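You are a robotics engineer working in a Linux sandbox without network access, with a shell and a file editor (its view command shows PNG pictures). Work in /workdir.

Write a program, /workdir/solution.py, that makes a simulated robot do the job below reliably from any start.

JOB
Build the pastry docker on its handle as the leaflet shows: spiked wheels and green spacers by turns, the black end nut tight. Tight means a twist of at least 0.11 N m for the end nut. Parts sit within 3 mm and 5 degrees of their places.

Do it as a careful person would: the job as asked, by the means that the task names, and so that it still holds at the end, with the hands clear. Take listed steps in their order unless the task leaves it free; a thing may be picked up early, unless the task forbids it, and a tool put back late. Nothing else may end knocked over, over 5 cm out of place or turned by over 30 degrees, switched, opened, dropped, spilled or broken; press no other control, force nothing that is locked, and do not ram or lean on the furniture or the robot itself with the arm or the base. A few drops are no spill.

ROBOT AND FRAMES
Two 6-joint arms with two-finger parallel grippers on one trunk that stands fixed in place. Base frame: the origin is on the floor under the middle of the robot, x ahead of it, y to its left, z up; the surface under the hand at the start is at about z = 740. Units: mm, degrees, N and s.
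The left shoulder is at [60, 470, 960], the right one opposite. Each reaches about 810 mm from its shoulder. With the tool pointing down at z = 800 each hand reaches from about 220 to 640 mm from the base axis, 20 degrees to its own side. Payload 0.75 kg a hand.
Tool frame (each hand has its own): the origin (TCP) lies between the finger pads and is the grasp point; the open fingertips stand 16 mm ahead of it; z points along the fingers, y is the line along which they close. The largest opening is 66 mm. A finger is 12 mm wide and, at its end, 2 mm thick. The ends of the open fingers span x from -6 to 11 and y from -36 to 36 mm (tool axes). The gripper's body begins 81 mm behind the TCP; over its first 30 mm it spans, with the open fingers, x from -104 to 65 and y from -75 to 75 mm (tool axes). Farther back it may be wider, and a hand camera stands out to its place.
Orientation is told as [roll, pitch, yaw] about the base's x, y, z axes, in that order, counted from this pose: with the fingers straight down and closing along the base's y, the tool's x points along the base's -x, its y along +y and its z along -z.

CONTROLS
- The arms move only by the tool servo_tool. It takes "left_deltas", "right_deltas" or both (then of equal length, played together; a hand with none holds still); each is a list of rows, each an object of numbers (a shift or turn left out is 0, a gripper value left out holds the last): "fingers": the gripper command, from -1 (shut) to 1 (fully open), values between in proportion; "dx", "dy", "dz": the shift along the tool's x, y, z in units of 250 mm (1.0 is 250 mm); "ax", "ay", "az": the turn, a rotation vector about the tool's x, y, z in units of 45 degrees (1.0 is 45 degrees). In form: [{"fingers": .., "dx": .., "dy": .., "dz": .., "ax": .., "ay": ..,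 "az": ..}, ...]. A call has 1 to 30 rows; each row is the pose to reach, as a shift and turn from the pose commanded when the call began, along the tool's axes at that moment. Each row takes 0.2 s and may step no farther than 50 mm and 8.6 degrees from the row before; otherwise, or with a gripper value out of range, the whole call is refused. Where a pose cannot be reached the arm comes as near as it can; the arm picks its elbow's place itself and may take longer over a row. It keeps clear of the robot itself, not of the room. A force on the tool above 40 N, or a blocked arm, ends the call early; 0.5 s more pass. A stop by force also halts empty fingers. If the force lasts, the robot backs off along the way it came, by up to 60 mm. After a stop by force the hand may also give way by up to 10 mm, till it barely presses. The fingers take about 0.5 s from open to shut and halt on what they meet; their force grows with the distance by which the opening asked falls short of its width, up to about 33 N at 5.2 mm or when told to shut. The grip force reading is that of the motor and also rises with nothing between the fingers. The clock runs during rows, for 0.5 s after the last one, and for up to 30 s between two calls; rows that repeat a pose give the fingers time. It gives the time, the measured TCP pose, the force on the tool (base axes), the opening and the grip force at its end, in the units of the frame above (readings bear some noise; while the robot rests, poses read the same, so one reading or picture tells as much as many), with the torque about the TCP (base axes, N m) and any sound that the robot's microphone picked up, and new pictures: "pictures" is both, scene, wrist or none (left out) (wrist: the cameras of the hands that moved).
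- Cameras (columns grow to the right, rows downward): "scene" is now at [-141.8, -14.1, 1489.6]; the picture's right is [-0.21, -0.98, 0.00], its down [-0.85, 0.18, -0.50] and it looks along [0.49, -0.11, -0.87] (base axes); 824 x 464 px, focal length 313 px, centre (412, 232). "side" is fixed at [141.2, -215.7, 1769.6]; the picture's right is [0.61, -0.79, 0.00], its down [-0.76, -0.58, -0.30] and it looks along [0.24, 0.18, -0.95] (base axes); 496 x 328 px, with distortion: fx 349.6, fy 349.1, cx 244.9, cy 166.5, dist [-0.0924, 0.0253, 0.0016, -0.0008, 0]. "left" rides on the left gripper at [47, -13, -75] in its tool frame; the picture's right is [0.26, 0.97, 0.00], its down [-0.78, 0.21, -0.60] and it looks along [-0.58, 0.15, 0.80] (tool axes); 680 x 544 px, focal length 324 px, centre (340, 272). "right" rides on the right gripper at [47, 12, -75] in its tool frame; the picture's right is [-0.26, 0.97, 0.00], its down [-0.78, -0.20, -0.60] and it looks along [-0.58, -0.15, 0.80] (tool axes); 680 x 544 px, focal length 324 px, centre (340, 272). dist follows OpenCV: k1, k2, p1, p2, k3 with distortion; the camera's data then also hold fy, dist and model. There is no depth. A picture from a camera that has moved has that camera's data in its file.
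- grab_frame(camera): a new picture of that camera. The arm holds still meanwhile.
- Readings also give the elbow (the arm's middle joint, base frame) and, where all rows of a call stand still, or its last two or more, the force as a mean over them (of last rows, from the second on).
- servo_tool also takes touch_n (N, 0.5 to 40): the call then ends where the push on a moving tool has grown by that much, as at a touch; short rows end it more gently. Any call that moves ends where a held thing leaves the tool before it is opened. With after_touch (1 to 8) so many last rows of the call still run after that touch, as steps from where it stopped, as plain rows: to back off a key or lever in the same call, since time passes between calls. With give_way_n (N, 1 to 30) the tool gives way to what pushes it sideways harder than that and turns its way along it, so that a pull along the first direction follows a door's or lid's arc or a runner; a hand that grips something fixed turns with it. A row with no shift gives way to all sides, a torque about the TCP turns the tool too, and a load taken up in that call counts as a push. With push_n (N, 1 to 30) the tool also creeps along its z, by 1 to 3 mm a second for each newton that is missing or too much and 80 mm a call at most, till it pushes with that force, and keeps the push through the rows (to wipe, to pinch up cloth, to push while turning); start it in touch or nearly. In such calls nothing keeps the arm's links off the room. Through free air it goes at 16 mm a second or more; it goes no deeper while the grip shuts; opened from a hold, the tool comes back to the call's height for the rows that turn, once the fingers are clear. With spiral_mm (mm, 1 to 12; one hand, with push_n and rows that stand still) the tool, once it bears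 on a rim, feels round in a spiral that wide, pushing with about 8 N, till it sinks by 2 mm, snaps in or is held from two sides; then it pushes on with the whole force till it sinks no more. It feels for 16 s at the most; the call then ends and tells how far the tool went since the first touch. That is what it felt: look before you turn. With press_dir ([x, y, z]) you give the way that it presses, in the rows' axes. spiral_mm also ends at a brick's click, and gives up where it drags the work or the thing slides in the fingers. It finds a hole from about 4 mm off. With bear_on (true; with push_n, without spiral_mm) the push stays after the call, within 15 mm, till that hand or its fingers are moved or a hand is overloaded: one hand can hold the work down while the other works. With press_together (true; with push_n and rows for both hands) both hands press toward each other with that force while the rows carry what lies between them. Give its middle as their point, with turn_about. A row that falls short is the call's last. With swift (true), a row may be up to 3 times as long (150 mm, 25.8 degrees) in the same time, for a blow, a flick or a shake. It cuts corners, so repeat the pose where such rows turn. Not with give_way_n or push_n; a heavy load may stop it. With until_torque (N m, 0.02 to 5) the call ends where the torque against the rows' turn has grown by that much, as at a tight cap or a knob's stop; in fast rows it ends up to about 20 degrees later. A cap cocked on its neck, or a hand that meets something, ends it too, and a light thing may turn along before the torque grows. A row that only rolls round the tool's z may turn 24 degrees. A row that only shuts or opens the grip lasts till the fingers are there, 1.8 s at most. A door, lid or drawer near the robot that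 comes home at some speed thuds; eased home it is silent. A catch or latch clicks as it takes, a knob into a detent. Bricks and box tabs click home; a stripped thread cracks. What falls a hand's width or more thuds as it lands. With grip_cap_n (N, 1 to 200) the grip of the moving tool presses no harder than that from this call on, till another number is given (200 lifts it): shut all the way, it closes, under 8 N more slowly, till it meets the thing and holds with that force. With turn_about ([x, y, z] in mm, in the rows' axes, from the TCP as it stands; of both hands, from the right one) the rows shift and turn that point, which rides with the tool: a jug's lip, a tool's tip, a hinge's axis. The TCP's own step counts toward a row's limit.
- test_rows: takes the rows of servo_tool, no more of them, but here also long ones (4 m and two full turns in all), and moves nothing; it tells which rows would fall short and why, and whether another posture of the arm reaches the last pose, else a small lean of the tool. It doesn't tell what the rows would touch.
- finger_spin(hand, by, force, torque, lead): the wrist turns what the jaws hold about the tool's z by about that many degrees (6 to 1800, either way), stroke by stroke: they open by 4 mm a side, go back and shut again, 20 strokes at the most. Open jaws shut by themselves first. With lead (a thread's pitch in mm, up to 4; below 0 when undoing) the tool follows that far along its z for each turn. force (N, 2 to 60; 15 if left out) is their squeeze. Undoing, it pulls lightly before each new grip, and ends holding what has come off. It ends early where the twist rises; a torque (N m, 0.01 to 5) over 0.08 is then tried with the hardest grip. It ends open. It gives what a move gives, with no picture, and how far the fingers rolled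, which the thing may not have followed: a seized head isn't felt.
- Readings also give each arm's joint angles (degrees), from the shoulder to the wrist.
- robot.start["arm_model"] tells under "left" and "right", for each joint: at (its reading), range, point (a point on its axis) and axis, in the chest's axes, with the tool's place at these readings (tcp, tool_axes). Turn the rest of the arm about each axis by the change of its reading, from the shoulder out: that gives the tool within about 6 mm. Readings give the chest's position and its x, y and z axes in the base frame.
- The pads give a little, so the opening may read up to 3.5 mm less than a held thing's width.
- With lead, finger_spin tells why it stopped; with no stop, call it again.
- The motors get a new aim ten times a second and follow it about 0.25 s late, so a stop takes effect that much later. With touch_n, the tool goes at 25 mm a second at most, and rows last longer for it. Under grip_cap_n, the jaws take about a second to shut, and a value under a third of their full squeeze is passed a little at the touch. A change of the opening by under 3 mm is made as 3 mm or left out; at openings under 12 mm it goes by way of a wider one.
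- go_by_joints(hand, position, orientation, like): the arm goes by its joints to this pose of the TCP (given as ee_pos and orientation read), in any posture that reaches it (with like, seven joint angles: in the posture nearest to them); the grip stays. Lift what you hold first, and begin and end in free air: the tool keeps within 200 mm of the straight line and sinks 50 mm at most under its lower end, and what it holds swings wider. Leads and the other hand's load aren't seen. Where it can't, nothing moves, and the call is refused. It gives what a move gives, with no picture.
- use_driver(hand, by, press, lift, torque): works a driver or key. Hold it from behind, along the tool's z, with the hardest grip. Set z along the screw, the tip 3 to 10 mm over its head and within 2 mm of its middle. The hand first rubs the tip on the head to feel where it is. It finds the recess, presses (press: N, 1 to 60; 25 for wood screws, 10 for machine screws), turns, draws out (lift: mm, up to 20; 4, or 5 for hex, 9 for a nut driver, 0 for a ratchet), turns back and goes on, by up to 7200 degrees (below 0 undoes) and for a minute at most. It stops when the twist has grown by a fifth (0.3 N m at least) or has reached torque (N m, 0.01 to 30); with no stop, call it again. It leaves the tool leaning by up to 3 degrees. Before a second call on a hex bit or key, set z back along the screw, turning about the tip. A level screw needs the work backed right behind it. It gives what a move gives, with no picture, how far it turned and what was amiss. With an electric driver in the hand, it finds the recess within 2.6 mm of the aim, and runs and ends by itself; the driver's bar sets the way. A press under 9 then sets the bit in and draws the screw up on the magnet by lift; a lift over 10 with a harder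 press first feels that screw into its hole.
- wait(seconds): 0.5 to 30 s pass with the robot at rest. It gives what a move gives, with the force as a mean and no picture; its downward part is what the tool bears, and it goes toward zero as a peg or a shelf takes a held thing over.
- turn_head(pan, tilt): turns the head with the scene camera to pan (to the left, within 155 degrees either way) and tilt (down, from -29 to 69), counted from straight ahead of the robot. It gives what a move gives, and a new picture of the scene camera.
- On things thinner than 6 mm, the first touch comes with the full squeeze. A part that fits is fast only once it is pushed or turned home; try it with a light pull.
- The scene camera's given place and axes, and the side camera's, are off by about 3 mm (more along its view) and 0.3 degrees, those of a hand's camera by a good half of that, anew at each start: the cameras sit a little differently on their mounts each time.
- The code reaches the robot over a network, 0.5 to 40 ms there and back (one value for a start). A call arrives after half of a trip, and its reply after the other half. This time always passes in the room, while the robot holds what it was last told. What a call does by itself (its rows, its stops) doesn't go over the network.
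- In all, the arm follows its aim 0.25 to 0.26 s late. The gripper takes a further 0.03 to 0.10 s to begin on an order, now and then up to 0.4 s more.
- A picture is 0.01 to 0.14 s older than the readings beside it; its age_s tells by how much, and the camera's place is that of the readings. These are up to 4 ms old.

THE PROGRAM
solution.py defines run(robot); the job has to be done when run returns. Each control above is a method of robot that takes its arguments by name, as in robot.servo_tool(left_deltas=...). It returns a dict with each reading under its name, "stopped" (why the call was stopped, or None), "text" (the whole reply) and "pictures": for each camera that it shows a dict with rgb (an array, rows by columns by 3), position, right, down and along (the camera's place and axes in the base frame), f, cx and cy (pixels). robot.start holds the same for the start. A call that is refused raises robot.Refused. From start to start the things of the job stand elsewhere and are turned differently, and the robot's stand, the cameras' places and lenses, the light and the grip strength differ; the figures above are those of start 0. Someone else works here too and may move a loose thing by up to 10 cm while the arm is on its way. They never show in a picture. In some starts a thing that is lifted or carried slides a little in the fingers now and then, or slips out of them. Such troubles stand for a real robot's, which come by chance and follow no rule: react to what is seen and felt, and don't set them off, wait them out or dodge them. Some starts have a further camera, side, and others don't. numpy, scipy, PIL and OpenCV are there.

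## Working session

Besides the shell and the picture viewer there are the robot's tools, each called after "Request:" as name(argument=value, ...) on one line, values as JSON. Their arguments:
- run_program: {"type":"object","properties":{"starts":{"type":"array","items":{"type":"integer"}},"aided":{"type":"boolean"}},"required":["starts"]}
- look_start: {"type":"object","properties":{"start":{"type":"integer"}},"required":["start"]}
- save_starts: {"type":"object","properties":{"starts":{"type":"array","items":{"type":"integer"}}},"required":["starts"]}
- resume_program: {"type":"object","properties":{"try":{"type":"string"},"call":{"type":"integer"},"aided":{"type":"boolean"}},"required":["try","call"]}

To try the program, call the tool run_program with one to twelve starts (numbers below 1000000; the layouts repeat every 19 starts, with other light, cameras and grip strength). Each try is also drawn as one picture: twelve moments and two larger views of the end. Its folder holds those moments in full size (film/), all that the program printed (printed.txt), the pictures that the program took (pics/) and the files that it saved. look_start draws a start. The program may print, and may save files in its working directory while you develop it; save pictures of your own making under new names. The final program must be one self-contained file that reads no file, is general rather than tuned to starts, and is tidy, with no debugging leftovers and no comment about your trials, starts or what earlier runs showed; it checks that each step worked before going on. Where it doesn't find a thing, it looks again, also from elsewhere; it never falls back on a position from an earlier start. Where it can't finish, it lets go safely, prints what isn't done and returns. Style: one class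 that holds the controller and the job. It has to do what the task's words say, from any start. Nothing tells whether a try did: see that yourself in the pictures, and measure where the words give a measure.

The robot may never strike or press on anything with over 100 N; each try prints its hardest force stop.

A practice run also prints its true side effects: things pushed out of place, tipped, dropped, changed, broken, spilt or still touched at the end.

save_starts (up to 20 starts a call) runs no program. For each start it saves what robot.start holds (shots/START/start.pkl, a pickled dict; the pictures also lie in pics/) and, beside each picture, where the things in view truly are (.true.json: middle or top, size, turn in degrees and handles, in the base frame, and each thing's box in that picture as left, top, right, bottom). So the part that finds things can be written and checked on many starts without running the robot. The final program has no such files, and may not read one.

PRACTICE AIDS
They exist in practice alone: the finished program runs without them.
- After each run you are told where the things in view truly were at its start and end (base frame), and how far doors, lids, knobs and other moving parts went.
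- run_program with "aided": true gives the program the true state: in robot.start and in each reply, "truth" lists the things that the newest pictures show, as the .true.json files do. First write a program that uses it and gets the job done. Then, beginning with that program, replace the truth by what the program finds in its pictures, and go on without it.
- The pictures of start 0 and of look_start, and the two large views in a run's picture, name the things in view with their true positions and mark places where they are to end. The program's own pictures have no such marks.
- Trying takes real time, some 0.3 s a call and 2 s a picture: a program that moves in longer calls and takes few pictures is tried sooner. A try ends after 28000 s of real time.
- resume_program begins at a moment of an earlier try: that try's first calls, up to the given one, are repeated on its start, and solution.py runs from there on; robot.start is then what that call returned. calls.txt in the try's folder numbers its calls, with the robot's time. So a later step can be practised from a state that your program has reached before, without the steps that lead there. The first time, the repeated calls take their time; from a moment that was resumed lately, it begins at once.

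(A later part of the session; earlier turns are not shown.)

View /workdir/runs/022_start31/film.png

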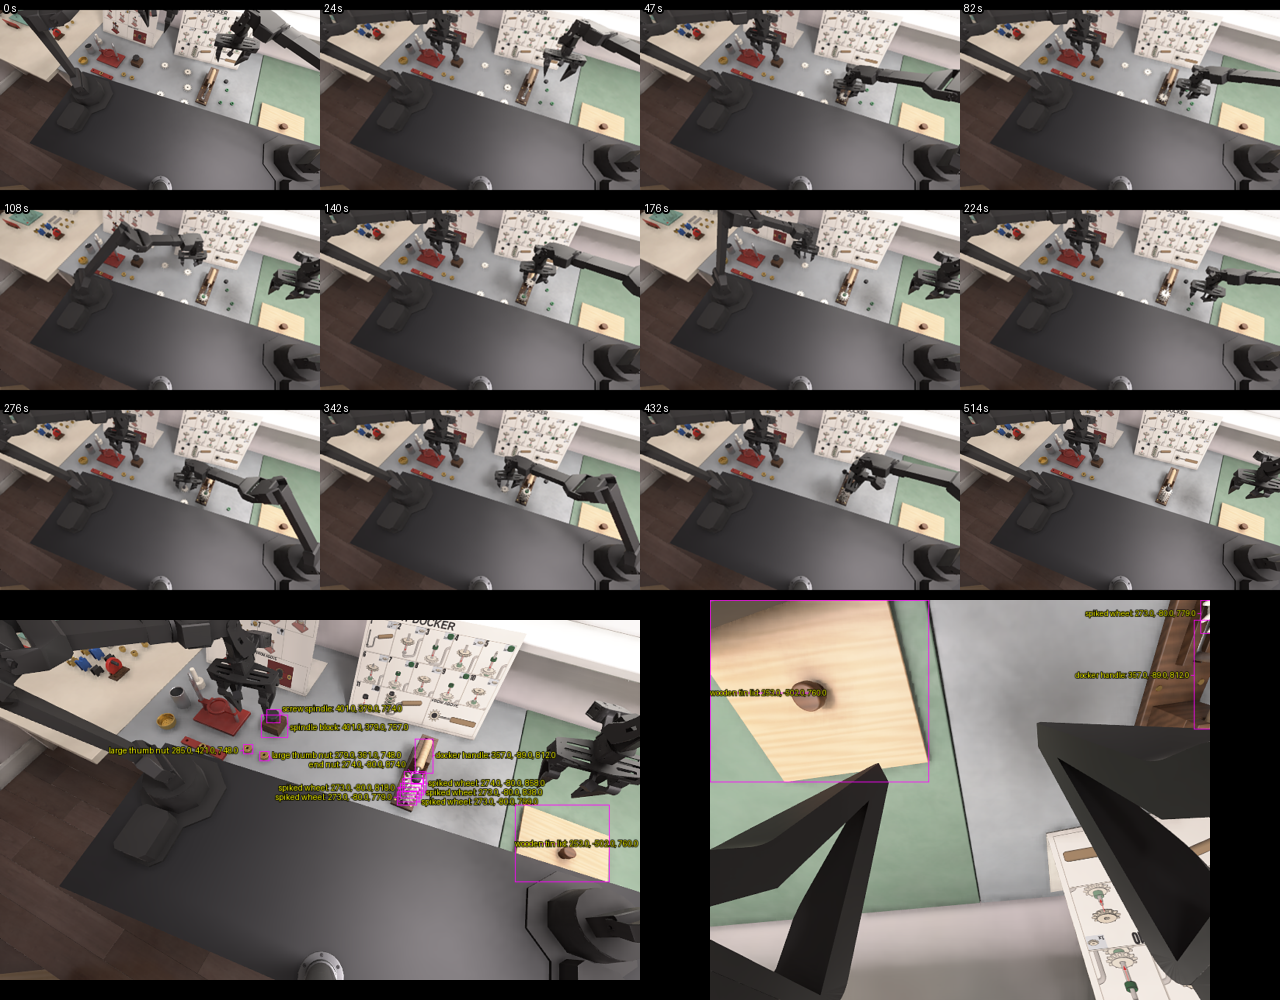

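Request:
run_program(starts=[19,20,21,22,23,24,25,26,27,29,30,32], aided=true)

```text
start 19: the program ran to its end; ended at 469 s after 362 calls; force stops 0; side effects: none; picture: runs/023_start19/film.png
truly, at the start (base frame, mm): spiked wheel middle [303.0, -153.0, 745.0], turned -118.0 degrees; green spacer middle [451.0, -367.0, 745.0], turned 100.0 degrees; spiked wheel middle [344.0, 59.0, 745.0], turned -77.0 degrees; green spacer middle [265.0, -282.0, 745.0], turned 55.0 degrees; spiked wheel middle [469.0, -26.0, 745.0], turned 113.0 degrees; green spacer middle [462.0, -304.0, 745.0], turned -73.0 degrees; spiked wheel middle [441.0, 111.0, 745.0], turned -141.0 degrees; green spacer middle [381.0, -330.0, 745.0], turned -133.0 degrees; spiked wheel middle [534.0, 80.0, 745.0], turned 93.0 degrees; end nut middle [529.0, -215.0, 748.0], turned -48.0 degrees; docker handle middle [480.0, -140.0, 812.0], turned -86.0 degrees; large thumb nut middle [324.0, 290.0, 748.0], turned -86.0 degrees; screw spindle middle [441.0, 329.0, 774.0], turned -86.0 degrees; large thumb nut middle [319.0, 350.0, 748.0], turned -86.0 degrees; spindle block middle [441.0, 329.0, 757.0], turned -86.0 degrees
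truly, at the end (base frame, mm): spiked wheel middle [397.0, -145.0, 779.0], turned -55.0 degrees; green spacer middle [397.0, -145.0, 809.0], turned 120.0 degrees; spiked wheel middle [397.0, -145.0, 818.0], turned -52.0 degrees; green spacer middle [397.0, -144.0, 848.0], turned 74.0 degrees; spiked wheel middle [397.0, -144.0, 838.0], turned 124.0 degrees; green spacer middle [397.0, -145.0, 789.0], turned -51.0 degrees; spiked wheel middle [397.0, -145.0, 799.0], turned -114.0 degrees; green spacer middle [397.0, -144.0, 828.0], turned -82.0 degrees; spiked wheel middle [397.0, -144.0, 858.0], turned 124.0 degrees; end nut middle [397.0, -144.0, 874.0], turned 66.0 degrees; large thumb nut middle [319.0, 350.0, 748.0], turned -86.0 degrees; large thumb nut middle [324.0, 290.0, 748.0], turned -86.0 degrees; screw spindle middle [441.0, 329.0, 774.0], turned -86.0 degrees; press bridge middle [255.0, 475.0, 749.0], turned -86.0 degrees; spindle block middle [441.0, 329.0, 757.0], turned -86.0 degrees; press stand middle [388.0, 505.0, 820.0], turned -86.0 degrees
The docker is built; its nut bore a twist of 0.19 N m.

start 20: the program ran to its end; ended at 554 s after 474 calls; force stops 0; side effects: none; picture: runs/023_start20/film.png
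truly, at the start (base frame, mm): spiked wheel middle [250.0, -32.0, 745.0], turned -128.0 degrees; green spacer middle [291.0, -214.0, 745.0], turned 69.0 degrees; spiked wheel middle [336.0, 144.0, 745.0], turned -43.0 degrees; green spacer middle [339.0, -227.0, 745.0], turned -13.0 degrees; spiked wheel middle [428.0, 4.0, 745.0], turned -111.0 degrees; green spacer middle [510.0, -212.0, 745.0], turned 87.0 degrees; spiked wheel middle [451.0, 118.0, 745.0], turned -16.0 degrees; green spacer middle [238.0, -252.0, 745.0], turned 126.0 degrees; spiked wheel middle [531.0, 45.0, 745.0], turned -87.0 degrees; end nut middle [433.0, -223.0, 748.0], turned -71.0 degrees; docker handle middle [444.0, -118.0, 812.0], turned -95.0 degrees; screw spindle middle [480.0, 350.0, 774.0], turned -95.0 degrees; large thumb nut middle [358.0, 331.0, 748.0], turned -95.0 degrees; spindle block middle [480.0, 350.0, 757.0], turned -95.0 degrees; large thumb nut middle [363.0, 390.0, 748.0], turned -95.0 degrees; docker leaflet middle [715.0, -142.0, 873.0], turned -98.0 degrees
truly, at the end (base frame, mm): spiked wheel middle [290.0, -44.0, 745.0], turned -125.0 degrees; green spacer middle [291.0, -214.0, 745.0], turned 69.0 degrees; spiked wheel middle [336.0, 144.0, 745.0], turned -43.0 degrees; green spacer middle [339.0, -227.0, 745.0], turned -13.0 degrees; spiked wheel middle [428.0, 4.0, 745.0], turned -111.0 degrees; green spacer middle [510.0, -212.0, 745.0], turned 87.0 degrees; spiked wheel middle [451.0, 118.0, 745.0], turned -16.0 degrees; green spacer middle [238.0, -252.0, 745.0], turned 126.0 degrees; spiked wheel middle [531.0, 45.0, 745.0], turned -87.0 degrees; end nut middle [433.0, -223.0, 748.0], turned -71.0 degrees; large thumb nut middle [358.0,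 331.0, 748.0], turned -95.0 degrees; large thumb nut middle [363.0, 390.0, 748.0], turned -95.0 degrees; screw spindle middle [480.0, 350.0, 774.0], turned -95.0 degrees; press bridge middle [319.0, 525.0, 749.0], turned -95.0 degrees; spindle block middle [480.0, 350.0, 757.0], turned -95.0 degrees; wooden tin lid middle [344.0, -532.0, 760.0], turned -95.0 degrees
Setback: the wheel does not go on the axle.
Setback: the wheel does not go on the axle.
Setback: the wheel does not go on the axle.
Setback: the wheel does not go on the axle.
Setback: the wheel does not go on the axle.
Setback: the wheel and the axle's tip cannot be made out.
Setback: the wheel and the axle's tip cannot be made out.
Setback: the wheel does not go on the axle.
Not done. Still to be put on or tightened: wheel, spacer, wheel, spacer, wheel, spacer, wheel, spacer, wheel, nut.

start 21: the program ran to its end; ended at 476 s after 395 calls; force stops 0; side effects: none; picture: runs/023_start21/film.png
truly, at the start (base frame, mm): spiked wheel middle [296.0, -36.0, 745.0], turned -126.0 degrees; green spacer middle [298.0, -167.0, 745.0], turned -52.0 degrees; spiked wheel middle [312.0, 86.0, 745.0], turned -66.0 degrees; green spacer middle [396.0, -351.0, 745.0], turned 146.0 degrees; spiked wheel middle [397.0, -31.0, 745.0], turned -52.0 degrees; green spacer middle [352.0, -248.0, 745.0], turned -14.0 degrees; spiked wheel middle [453.0, 63.0, 745.0], turned 112.0 degrees; green spacer middle [398.0, -252.0, 745.0], turned 108.0 degrees; spiked wheel middle [504.0, -44.0, 745.0], turned 39.0 degrees; end nut middle [500.0, -334.0, 748.0], turned 171.0 degrees; docker handle middle [452.0, -156.0, 812.0], turned -95.0 degrees; large thumb nut middle [366.0, 293.0, 748.0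], turned -95.0 degrees; screw spindle middle [488.0, 313.0, 774.0], turned -95.0 degrees; large thumb nut middle [371.0, 353.0, 748.0], turned -95.0 degrees; spindle block middle [488.0, 313.0, 757.0], turned -95.0 degrees; docker leaflet middle [688.0, -130.0, 873.0], turned -92.0 degrees
truly, at the end (base frame, mm): spiked wheel middle [369.0, -148.0, 799.0], turned -143.0 degrees; green spacer middle [369.0, -148.0, 789.0], turned -37.0 degrees; spiked wheel middle [369.0, -148.0, 838.0], turned -64.0 degrees; green spacer middle [369.0, -148.0, 828.0], turned 159.0 degrees; spiked wheel middle [369.0, -148.0, 779.0], turned -37.0 degrees; green spacer middle [369.0, -148.0, 809.0], turned -13.0 degrees; spiked wheel middle [369.0, -148.0, 819.0], turned 116.0 degrees; green spacer middle [369.0, -149.0, 848.0], turned 119.0 degrees; spiked wheel middle [369.0, -149.0, 858.0], turned 12.0 degrees; end nut middle [369.0, -148.0, 879.0], turned 99.0 degrees; large thumb nut middle [371.0, 353.0, 748.0], turned -95.0 degrees; large thumb nut middle [366.0, 293.0, 748.0], turned -95.0 degrees; press bridge middle [328.0, 487.0, 749.0], turned -95.0 degrees; screw spindle middle [488.0, 313.0, 774.0], turned -95.0 degrees; spindle block middle [488.0, 313.0, 757.0], turned -95.0 degrees; docker handle middle [453.0, -156.0, 812.0], turned -95.0 degrees
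Setback: the wheel slipped out of the right hand.
Setback: the fingers did not close on the nut.
Setback: the fingers did not close on the nut.
Setback: the fingers did not close on the nut.
Setback: the fingers did not close on the nut.
Setback: the fingers did not close on the nut.
Setback: the fingers did not close on the nut.
Setback: the fingers did not close on the nut.
Setback: the fingers did not close on the nut.
Not done. Still to be put on or tightened: nut.

start 22: the program ran to its end; ended at 527 s after 389 calls; force stops 0; side effects: none; picture: runs/023_start22/film.png
truly, at the start (base frame, mm): spiked wheel middle [270.0, 73.0, 745.0], turned 0.0 degrees; green spacer middle [331.0, -183.0, 745.0], turned 131.0 degrees; spiked wheel middle [422.0, 190.0, 745.0], turned 22.0 degrees; green spacer middle [394.0, -234.0, 745.0], turned -159.0 degrees; spiked wheel middle [409.0, 11.0, 745.0], turned -179.0 degrees; green spacer middle [288.0, -154.0, 745.0], turned -2.0 degrees; spiked wheel middle [425.0, 97.0, 745.0], turned 58.0 degrees; green spacer middle [258.0, -189.0, 745.0], turned -173.0 degrees; spiked wheel middle [496.0, -31.0, 745.0], turned -97.0 degrees; end nut middle [484.0, -207.0, 748.0], turned -54.0 degrees; docker handle middle [417.0, -102.0, 812.0], turned -97.0 degrees; docker leaflet middle [682.0, -139.0, 873.0], turned -82.0 degrees; large thumb nut middle [345.0, 349.0, 748.0], turned -97.0 degrees; screw spindle middle [468.0, 365.0, 774.0], turned -97.0 degrees; spindle block middle [468.0, 365.0, 757.0], turned -97.0 degrees; large thumb nut middle [352.0, 409.0, 748.0], turned -97.0 degrees
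truly, at the end (base frame, mm): spiked wheel middle [333.0, -92.0, 779.0], turned 22.0 degrees; green spacer middle [333.0, -90.0, 848.0], turned 155.0 degrees; spiked wheel middle [333.0, -90.0, 838.0], turned 20.0 degrees; green spacer middle [333.0, -91.0, 809.0], turned -154.0 degrees; spiked wheel middle [333.0, -91.0, 799.0], turned -69.0 degrees; green spacer middle [333.0, -91.0, 789.0], turned 6.0 degrees; spiked wheel middle [333.0, -90.0, 818.0], turned 50.0 degrees; green spacer middle [333.0, -90.0, 828.0], turned -168.0 degrees; spiked wheel middle [333.0, -90.0, 858.0], turned -17.0 degrees; end nut middle [333.0, -90.0, 874.0], turned 87.0 degrees; large thumb nut middle [345.0, 349.0, 748.0], turned -97.0 degrees; large thumb nut middle [352.0, 409.0, 748.0], turned -97.0 degrees; screw spindle middle [468.0, 365.0, 774.0], turned -97.0 degrees; wooden tin lid middle [305.0, -513.0, 760.0], turned -97.0 degrees; spindle block middle [468.0, 365.0, 757.0], turned -97.0 degrees; docker handle middle [417.0, -102.0, 812.0], turned -97.0 degrees
Setback: the wheel is not where it was seen.
The docker is built; its nut bore a twist of 0.17 N m.

start 23: the program ran to its end; ended at 568 s after 449 calls; force stops 0; side effects: none; picture: runs/023_start23/film.png
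truly, at the start (base frame, mm): spiked wheel middle [260.0, -52.0, 745.0], turned -60.0 degrees; green spacer middle [286.0, -164.0, 745.0], turned -74.0 degrees; spiked wheel middle [254.0, 50.0, 745.0], turned -56.0 degrees; green spacer middle [307.0, -214.0, 745.0], turned 52.0 degrees; spiked wheel middle [376.0, -19.0, 745.0], turned -58.0 degrees; green spacer middle [526.0, -216.0, 745.0], turned -173.0 degrees; spiked wheel middle [429.0, 156.0, 745.0], turned 26.0 degrees; green spacer middle [331.0, -322.0, 745.0], turned -125.0 degrees; spiked wheel middle [531.0, -21.0, 745.0], turned -111.0 degrees; end nut middle [434.0, -236.0, 748.0], turned 179.0 degrees; docker handle middle [447.0, -134.0, 812.0], turned -84.0 degrees; screw spindle middle [390.0, 332.0, 774.0], turned -84.0 degrees; large thumb nut middle [274.0, 289.0, 748.0], turned -84.0 degrees; spindle block middle [390.0, 332.0, 757.0], turned -84.0 degrees; large thumb nut middle [267.0, 349.0, 748.0], turned -84.0 degrees; docker leaflet middle [709.0, -12.0, 873.0], turned -75.0 degrees
truly, at the end (base frame, mm): spiked wheel middle [361.0, -144.0, 799.0], turned -52.0 degrees; green spacer middle [361.0, -143.0, 789.0], turned -42.0 degrees; spiked wheel middle [361.0, -144.0, 819.0], turned -24.0 degrees; green spacer middle [361.0, -144.0, 809.0], turned 44.0 degrees; spiked wheel middle [361.0, -144.0, 779.0], turned -23.0 degrees; green spacer middle [361.0, -143.0, 848.0], turned -101.0 degrees; spiked wheel middle [361.0, -143.0, 838.0], turned 36.0 degrees; green spacer middle [361.0, -143.0, 828.0], turned -99.0 degrees; spiked wheel middle [361.0, -144.0, 858.0], turned -84.0 degrees; end nut middle [362.0, -143.0, 874.0], turned 18.0 degrees; screw spindle middle [390.0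, 332.0, 774.0], turned -84.0 degrees; large thumb nut middle [267.0, 349.0, 748.0], turned -84.0 degrees; large thumb nut middle [274.0, 289.0, 748.0], turned -84.0 degrees; spindle block middle [390.0, 332.0, 757.0], turned -84.0 degrees; press bridge middle [198.0, 472.0, 749.0], turned -84.0 degrees; press stand middle [330.0, 507.0, 820.0], turned -84.0 degrees
Setback: the wheel slipped out of the right hand.
Setback: the wheel slipped out of the right hand.
Setback: the wheel is not where it was seen.
Setback: the wheel is not where it was seen.
The docker is built; its nut bore a twist of 0.21 N m.

start 24: the program ran to its end; ended at 421 s after 311 calls; force stops 0; side effects: none; picture: runs/023_start24/film.png
truly, at the start (base frame, mm): spiked wheel middle [229.0, -116.0, 745.0], turned -114.0 degrees; green spacer middle [377.0, -256.0, 745.0], turned 26.0 degrees; spiked wheel middle [246.0, -36.0, 745.0], turned -90.0 degrees; green spacer middle [253.0, -282.0, 745.0], turned -71.0 degrees; spiked wheel middle [343.0, -65.0, 745.0], turned -50.0 degrees; green spacer middle [403.0, -370.0, 745.0], turned 0.0 degrees; spiked wheel middle [411.0, 98.0, 745.0], turned -18.0 degrees; green spacer middle [282.0, -335.0, 745.0], turned -74.0 degrees; spiked wheel middle [451.0, -16.0, 745.0], turned -73.0 degrees; end nut middle [439.0, -326.0, 748.0], turned -140.0 degrees; screw spindle middle [417.0, 298.0, 774.0], turned -96.0 degrees; large thumb nut middle [295.0, 280.0, 748.0], turned -96.0 degrees; docker handle middle [375.0, -170.0, 812.0], turned -96.0 degrees; spindle block middle [417.0, 298.0, 757.0], turned -96.0 degrees; large thumb nut middle [301.0, 339.0, 748.0], turned -96.0 degrees
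truly, at the end (base frame, mm): spiked wheel middle [289.0, -162.0, 779.0], turned 85.0 degrees; green spacer middle [289.0, -162.0, 848.0], turned -10.0 degrees; spiked wheel middle [290.0, -162.0, 818.0], turned -64.0 degrees; green spacer middle [289.0, -162.0, 809.0], turned -49.0 degrees; spiked wheel middle [289.0, -162.0, 799.0], turned -34.0 degrees; green spacer middle [289.0, -162.0, 828.0], turned -14.0 degrees; spiked wheel middle [289.0, -162.0, 838.0], turned -5.0 degrees; green spacer middle [289.0, -162.0, 789.0], turned -62.0 degrees; spiked wheel middle [289.0, -162.0, 858.0], turned -64.0 degrees; end nut middle [290.0, -162.0, 874.0], turned 139.0 degrees; large thumb nut middle [301.0, 339.0, 748.0], turned -96.0 degrees; large thumb nut middle [295.0, 280.0, 748.0], turned -96.0 degrees; screw spindle middle [417.0, 298.0, 774.0], turned -96.0 degrees; docker handle middle [373.0, -170.0, 812.0], turned -96.0 degrees; spindle block middle [417.0, 298.0, 757.0], turned -96.0 degrees; press bridge middle [259.0, 474.0, 749.0], turned -96.0 degrees
The docker is built; its nut bore a twist of 0.25 N m.

start 25: the program ran to its end; ended at 489 s after 362 calls; force stops 0; side effects: none; picture: runs/023_start25/film.png
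truly, at the start (base frame, mm): spiked wheel middle [329.0, -115.0, 745.0], turned -74.0 degrees; green spacer middle [302.0, -181.0, 745.0], turned 69.0 degrees; spiked wheel middle [370.0, 48.0, 745.0], turned -71.0 degrees; green spacer middle [523.0, -337.0, 745.0], turned -115.0 degrees; spiked wheel middle [459.0, 1.0, 745.0], turned 25.0 degrees; green spacer middle [411.0, -190.0, 745.0], turned 92.0 degrees; spiked wheel middle [532.0, 99.0, 745.0], turned 8.0 degrees; green spacer middle [368.0, -206.0, 745.0], turned 139.0 degrees; spiked wheel middle [548.0, -19.0, 745.0], turned -161.0 degrees; end nut middle [596.0, -317.0, 748.0], turned -117.0 degrees; docker handle middle [504.0, -115.0, 812.0], turned -89.0 degrees; large thumb nut middle [374.0, 323.0, 748.0], turned -89.0 degrees; screw spindle middle [493.0, 355.0, 774.0], turned -89.0 degrees; large thumb nut middle [373.0, 383.0, 748.0], turned -89.0 degrees; spindle block middle [493.0, 355.0, 757.0], turned -89.0 degrees
truly, at the end (base frame, mm): spiked wheel middle [419.0, -115.0, 779.0], turned -29.0 degrees; green spacer middle [419.0, -114.0, 848.0], turned 83.0 degrees; spiked wheel middle [419.0, -115.0, 799.0], turned -59.0 degrees; green spacer middle [419.0, -114.0, 828.0], turned -100.0 degrees; spiked wheel middle [419.0, -115.0, 818.0], turned 30.0 degrees; green spacer middle [419.0, -115.0, 789.0], turned 62.0 degrees; spiked wheel middle [419.0, -114.0, 838.0], turned 30.0 degrees; green spacer middle [419.0, -115.0, 809.0], turned 152.0 degrees; spiked wheel middle [419.0, -114.0, 858.0], turned -90.0 degrees; end nut middle [419.0, -114.0, 874.0], turned -115.0 degrees; large thumb nut middle [374.0, 323.0, 748.0], turned -89.0 degrees; large thumb nut middle [373.0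, 383.0, 748.0], turned -89.0 degrees; screw spindle middle [493.0, 355.0, 774.0], turned -89.0 degrees; press bridge middle [316.0, 512.0, 749.0], turned -89.0 degrees; spindle block middle [493.0, 355.0, 757.0], turned -89.0 degrees; press stand middle [451.0, 534.0, 820.0], turned -89.0 degrees
The docker is built; its nut bore a twist of 0.18 N m.

start 26: the program ran to its end; ended at 556 s after 426 calls; force stops 0; side effects: none; picture: runs/023_start26/film.png
truly, at the start (base frame, mm): spiked wheel middle [339.0, -58.0, 745.0], turned -63.0 degrees; green spacer middle [488.0, -271.0, 745.0], turned 137.0 degrees; spiked wheel middle [308.0, 54.0, 745.0], turned -63.0 degrees; green spacer middle [469.0, -223.0, 745.0], turned -18.0 degrees; spiked wheel middle [433.0, -50.0, 745.0], turned -92.0 degrees; green spacer middle [311.0, -242.0, 745.0], turned 118.0 degrees; spiked wheel middle [394.0, 124.0, 745.0], turned 84.0 degrees; green spacer middle [501.0, -330.0, 745.0], turned 149.0 degrees; spiked wheel middle [544.0, 25.0, 745.0], turned -42.0 degrees; end nut middle [556.0, -203.0, 748.0], turned 82.0 degrees; large thumb nut middle [381.0, 293.0, 748.0], turned -91.0 degrees; docker handle middle [496.0, -149.0, 812.0], turned -91.0 degrees; screw spindle middle [502.0, 320.0, 774.0], turned -91.0 degrees; large thumb nut middle [382.0, 353.0, 748.0], turned -91.0 degrees; spindle block middle [502.0, 320.0, 757.0], turned -91.0 degrees; press bridge middle [330.0, 484.0, 749.0], turned -91.0 degrees
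truly, at the end (base frame, mm): spiked wheel middle [412.0, -147.0, 799.0], turned -60.0 degrees; green spacer middle [412.0, -147.0, 809.0], turned 177.0 degrees; spiked wheel middle [412.0, -147.0, 818.0], turned 2.0 degrees; green spacer middle [412.0, -147.0, 789.0], turned -79.0 degrees; spiked wheel middle [412.0, -147.0, 779.0], turned -92.0 degrees; green spacer middle [412.0, -146.0, 848.0], turned 123.0 degrees; spiked wheel middle [412.0, -146.0, 858.0], turned 110.0 degrees; green spacer middle [412.0, -147.0, 828.0], turned 164.0 degrees; spiked wheel middle [412.0, -147.0, 838.0], turned -31.0 degrees; end nut middle [412.0, -146.0, 874.0], turned -73.0 degrees; large thumb nut middle [382.0, 353.0, 748.0], turned -91.0 degrees; large thumb nut middle [381.0, 293.0, 748.0], turned -91.0 degrees; press bridge middle [330.0, 484.0, 749.0], turned -91.0 degrees; screw spindle middle [502.0, 320.0, 774.0], turned -91.0 degrees; spindle block middle [502.0, 320.0, 757.0], turned -91.0 degrees; press stand middle [465.0, 501.0, 820.0], turned -91.0 degrees
Setback: the wheel slipped out of the right hand.
Setback: the wheel slipped out of the right hand.
Setback: the nut is not where it was seen.
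The docker is built; its nut bore a twist of 0.20 N m.

start 27: the program ran to its end; ended at 1139 s after 921 calls; force stops 1, the hardest at 49 N; side effects: none; picture: runs/023_start27/film.png
truly, at the start (base frame, mm): spiked wheel middle [273.0, -23.0, 745.0], turned -127.0 degrees; green spacer middle [284.0, -213.0, 745.0], turned 36.0 degrees; spiked wheel middle [321.0, 116.0, 745.0], turned -66.0 degrees; green spacer middle [218.0, -242.0, 745.0], turned -149.0 degrees; spiked wheel middle [403.0, -28.0, 745.0], turned -155.0 degrees; green spacer middle [411.0, -214.0, 745.0], turned 145.0 degrees; spiked wheel middle [445.0, 96.0, 745.0], turned -104.0 degrees; green spacer middle [508.0, -284.0, 745.0], turned -135.0 degrees; spiked wheel middle [521.0, 14.0, 745.0], turned -95.0 degrees; end nut middle [490.0, -228.0, 748.0], turned 23.0 degrees; docker handle middle [439.0, -136.0, 812.0], turned -96.0 degrees; screw spindle middle [483.0, 332.0, 774.0], turned -96.0 degrees; large thumb nut middle [361.0, 314.0, 748.0], turned -96.0 degrees; spindle block middle [483.0, 332.0, 757.0], turned -96.0 degrees; large thumb nut middle [367.0, 374.0, 748.0], turned -96.0 degrees; press bridge middle [326.0, 509.0, 749.0], turned -96.0 degrees
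truly, at the end (base frame, mm): spiked wheel middle [356.0, -128.0, 858.0], turned -172.0 degrees; green spacer middle [355.0, -128.0, 809.0], turned 54.0 degrees; spiked wheel middle [356.0, -128.0, 779.0], turned -72.0 degrees; green spacer middle [355.0, -128.0, 848.0], turned 50.0 degrees; spiked wheel middle [356.0, -128.0, 838.0], turned 119.0 degrees; spiked wheel middle [356.0, -128.0, 799.0], turned -2.0 degrees; green spacer middle [356.0, -128.0, 828.0], turned 104.0 degrees; spiked wheel middle [355.0, -128.0, 819.0], turned -60.0 degrees; end nut middle [356.0, -128.0, 879.0], turned -161.0 degrees; large thumb nut middle [361.0, 314.0, 748.0], turned -96.0 degrees; large thumb nut middle [367.0, 374.0, 748.0], turned -96.0 degrees; screw spindle middle [483.0, 332.0, 774.0], turned -96.0 degrees; press bridge middle [326.0, 509.0, 749.0], turned -96.0 degrees; spindle block middle [483.0, 332.0, 757.0], turned -96.0 degrees; wooden tin lid middle [332.0, -549.0, 760.0], turned -96.0 degrees; docker handle middle [439.0, -136.0, 812.0], turned -96.0 degrees
Setback: the wheel does not go on the axle.
Setback: the wheel does not go on the axle.
Setback: the right arm was stopped.
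Setback: the wheel slipped out of the right hand.
Setback: the wheel does not go on the axle.
Setback: the fingers do not get down beside the wheel.
Setback: the fingers do not get down beside the wheel.
Setback: the wheel slipped out of the right hand.
Setback: the wheel is not where it was seen.
Setback: the wheel slipped out of the right hand.
Setback: the fingers do not get down beside the wheel.
Setback: the fingers do not get down beside the wheel.
Setback: the fingers do not get down beside the wheel.
Setback: the fingers do not get down beside the wheel.
Setback: the fingers do not get down beside the wheel.
Setback: the fingers do not get down beside the wheel.
Setback: the fingers did not close on the nut.
Setback: the fingers did not close on the nut.
Setback: the fingers did not close on the nut.
Setback: the fingers did not close on the nut.
Setback: the fingers did not close on the nut.
Setback: the fingers did not close on the nut.
Setback: the fingers did not close on the nut.
Setback: the fingers did not close on the nut.
Not done. Still to be put on or tightened: nut.

start 29: the program ran to its end; ended at 571 s after 531 calls; force stops 0; side effects: none; picture: runs/023_start29/film.png
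truly, at the start (base frame, mm): spiked wheel middle [272.0, -117.0, 745.0], turned -86.0 degrees; green spacer middle [429.0, -253.0, 745.0], turned 176.0 degrees; spiked wheel middle [314.0, 108.0, 745.0], turned -180.0 degrees; green spacer middle [374.0, -278.0, 745.0], turned 39.0 degrees; spiked wheel middle [417.0, -52.0, 745.0], turned 17.0 degrees; green spacer middle [355.0, -219.0, 745.0], turned 63.0 degrees; spiked wheel middle [438.0, 97.0, 745.0], turned 66.0 degrees; green spacer middle [530.0, -330.0, 745.0], turned 127.0 degrees; spiked wheel middle [539.0, 13.0, 745.0], turned 110.0 degrees; end nut middle [535.0, -227.0, 748.0], turned 121.0 degrees; docker handle middle [454.0, -124.0, 812.0], turned -85.0 degrees; large thumb nut middle [292.0, 304.0, 748.0], turned -85.0 degrees; screw spindle middle [409.0, 344.0, 774.0], turned -85.0 degrees; large thumb nut middle [287.0, 364.0, 748.0], turned -85.0 degrees; spindle block middle [409.0, 344.0, 757.0], turned -85.0 degrees
truly, at the end (base frame, mm): spiked wheel middle [394.0, -136.0, 784.0], turned -85.0 degrees; spiked wheel middle [393.0, -135.0, 803.0], turned -147.0 degrees; green spacer middle [402.0, -128.0, 792.0], turned 39.0 degrees; spiked wheel middle [393.0, -123.0, 775.0], turned 93.0 degrees; green spacer middle [246.0, -112.0, 749.0], turned -29.0 degrees; spiked wheel middle [438.0, 97.0, 745.0], turned 66.0 degrees; green spacer middle [422.0, -298.0, 749.0], turned -168.0 degrees; spiked wheel middle [539.0, 13.0, 745.0], turned 110.0 degrees; end nut middle [535.0, -227.0, 748.0], turned 121.0 degrees; large thumb nut middle [287.0, 364.0, 748.0], turned -85.0 degrees; large thumb nut middle [292.0, 304.0, 748.0], turned -85.0 degrees; screw spindle middle [409.0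, 344.0, 774.0], turned -85.0 degrees; spindle block middle [409.0, 344.0, 757.0], turned -85.0 degrees; press bridge middle [221.0, 488.0, 749.0], turned -85.0 degrees; press stand middle [354.0, 520.0, 820.0], turned -85.0 degrees; docker handle middle [453.0, -123.0, 812.0], turned -85.0 degrees
Setback: the spacer is not where it was seen.
Setback: the spacer and the axle's tip cannot be made out.
Setback: the spacer and the axle's tip cannot be made out.
Setback: the spacer and the axle's tip cannot be made out.
Setback: the wheel and the axle's tip cannot be made out.
Setback: the spacer is not on the stack.
Setback: the spacer is not on the stack.
Setback: the spacer and the axle's tip cannot be made out.
Setback: the spacer is not on the stack.
Setback: the spacer is not on the stack.
Setback: the spacer is not where it was seen.
Setback: the spacer is not where it was seen.
Setback: the spacer is not where it was seen.
Not done. Still to be put on or tightened: spacer, wheel, spacer, wheel, nut.

start 30: the program ran to its end; ended at 409 s after 294 calls; force stops 0; side effects: none; picture: runs/023_start30/film.png
truly, at the start (base frame, mm): spiked wheel middle [286.0, -159.0, 745.0], turned -113.0 degrees; green spacer middle [461.0, -404.0, 745.0], turned 140.0 degrees; spiked wheel middle [227.0, 3.0, 745.0], turned -152.0 degrees; green spacer middle [443.0, -308.0, 745.0], turned -6.0 degrees; spiked wheel middle [371.0, -75.0, 745.0], turned -23.0 degrees; green spacer middle [368.0, -303.0, 745.0], turned 68.0 degrees; spiked wheel middle [426.0, 63.0, 745.0], turned -165.0 degrees; green spacer middle [533.0, -394.0, 745.0], turned 43.0 degrees; spiked wheel middle [473.0, -82.0, 745.0], turned -45.0 degrees; end nut middle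 [504.0, -283.0, 748.0], turned -19.0 degrees; screw spindle middle [409.0, 239.0, 774.0], turned -86.0 degrees; large thumb nut middle [291.0, 202.0, 748.0], turned -86.0 degrees; spindle block middle [409.0, 239.0, 757.0], turned -86.0 degrees; docker handle middle [441.0, -229.0, 812.0], turned -86.0 degrees; large thumb nut middle [287.0, 262.0, 748.0], turned -86.0 degrees; docker leaflet middle [689.0, -138.0, 873.0], turned -84.0 degrees
truly, at the end (base frame, mm): spiked wheel middle [355.0, -235.0, 789.0], turned -85.0 degrees; green spacer middle [356.0, -235.0, 818.0], turned -174.0 degrees; spiked wheel middle [227.0, 3.0, 745.0], turned -152.0 degrees; green spacer middle [355.0, -235.0, 799.0], turned -48.0 degrees; spiked wheel middle [356.0, -235.0, 828.0], turned 66.0 degrees; green spacer middle [356.0, -235.0, 779.0], turned 131.0 degrees; spiked wheel middle [356.0, -235.0, 848.0], turned -145.0 degrees; green spacer middle [356.0, -235.0, 838.0], turned -179.0 degrees; spiked wheel middle [356.0, -235.0, 809.0], turned -24.0 degrees; end nut middle [356.0, -235.0, 874.0], turned -178.0 degrees; press bridge middle [224.0, 388.0, 749.0], turned -86.0 degrees; large thumb nut middle [287.0, 262.0, 748.0], turned -86.0 degrees; press stand middle [358.0, 417.0, 820.0], turned -86.0 degrees; screw spindle middle [409.0, 239.0, 774.0], turned -86.0 degrees; large thumb nut middle [291.0, 202.0, 748.0], turned -86.0 degrees; docker handle middle [440.0, -230.0, 812.0], turned -86.0 degrees
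Setback: the wheel is not where it was seen.
The docker is built; its nut bore a twist of 0.18 N m.

start 32: the program ran to its end; ended at 470 s after 345 calls; force stops 0; side effects: none; picture: runs/023_start32/film.png
truly, at the start (base frame, mm): spiked wheel middle [258.0, -36.0, 745.0], turned -72.0 degrees; green spacer middle [327.0, -222.0, 745.0], turned 151.0 degrees; spiked wheel middle [241.0, 76.0, 745.0], turned -65.0 degrees; green spacer middle [325.0, -272.0, 745.0], turned 27.0 degrees; spiked wheel middle [343.0, 19.0, 745.0], turned 34.0 degrees; green spacer middle [334.0, -168.0, 745.0], turned 145.0 degrees; spiked wheel middle [493.0, 187.0, 745.0], turned 43.0 degrees; green spacer middle [585.0, -242.0, 745.0], turned -164.0 degrees; spiked wheel middle [518.0, 51.0, 745.0], turned -97.0 degrees; end nut middle [511.0, -154.0, 748.0], turned 149.0 degrees; screw spindle middle [381.0, 385.0, 774.0], turned -83.0 degrees; docker handle middle [440.0, -81.0, 812.0], turned -83.0 degrees; large thumb nut middle [265.0, 341.0, 748.0], turned -83.0 degrees; spindle block middle [381.0, 385.0, 757.0], turned -83.0 degrees; large thumb nut middle [258.0, 401.0, 748.0], turned -83.0 degrees
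truly, at the end (base frame, mm): spiked wheel middle [355.0, -91.0, 779.0], turned -52.0 degrees; green spacer middle [355.0, -91.0, 809.0], turned 176.0 degrees; spiked wheel middle [355.0, -91.0, 818.0], turned -22.0 degrees; green spacer middle [355.0, -91.0, 828.0], turned 45.0 degrees; spiked wheel middle [355.0, -91.0, 799.0], turned 68.0 degrees; spiked wheel middle [355.0, -91.0, 858.0], turned 66.0 degrees; green spacer middle [355.0, -91.0, 848.0], turned -5.0 degrees; spiked wheel middle [355.0, -91.0, 838.0], turned -83.0 degrees; end nut middle [355.0, -91.0, 874.0], turned -87.0 degrees; large thumb nut middle [265.0, 341.0, 748.0], turned -83.0 degrees; screw spindle middle [381.0, 385.0, 774.0], turned -83.0 degrees; large thumb nut middle [258.0, 401.0, 748.0], turned -83.0 degrees; spindle block middle [381.0, 385.0, 757.0], turned -83.0 degrees; press bridge middle [188.0, 523.0, 749.0], turned -83.0 degrees; wooden tin lid middle [426.0, -507.0, 760.0], turned -83.0 degrees; press stand middle [320.0, 559.0, 820.0], turned -83.0 degrees
Setback: the wheel is not where it was seen.
Setback: the wheel is not where it was seen.
The docker is built; its nut bore a twist of 0.19 N m.
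```

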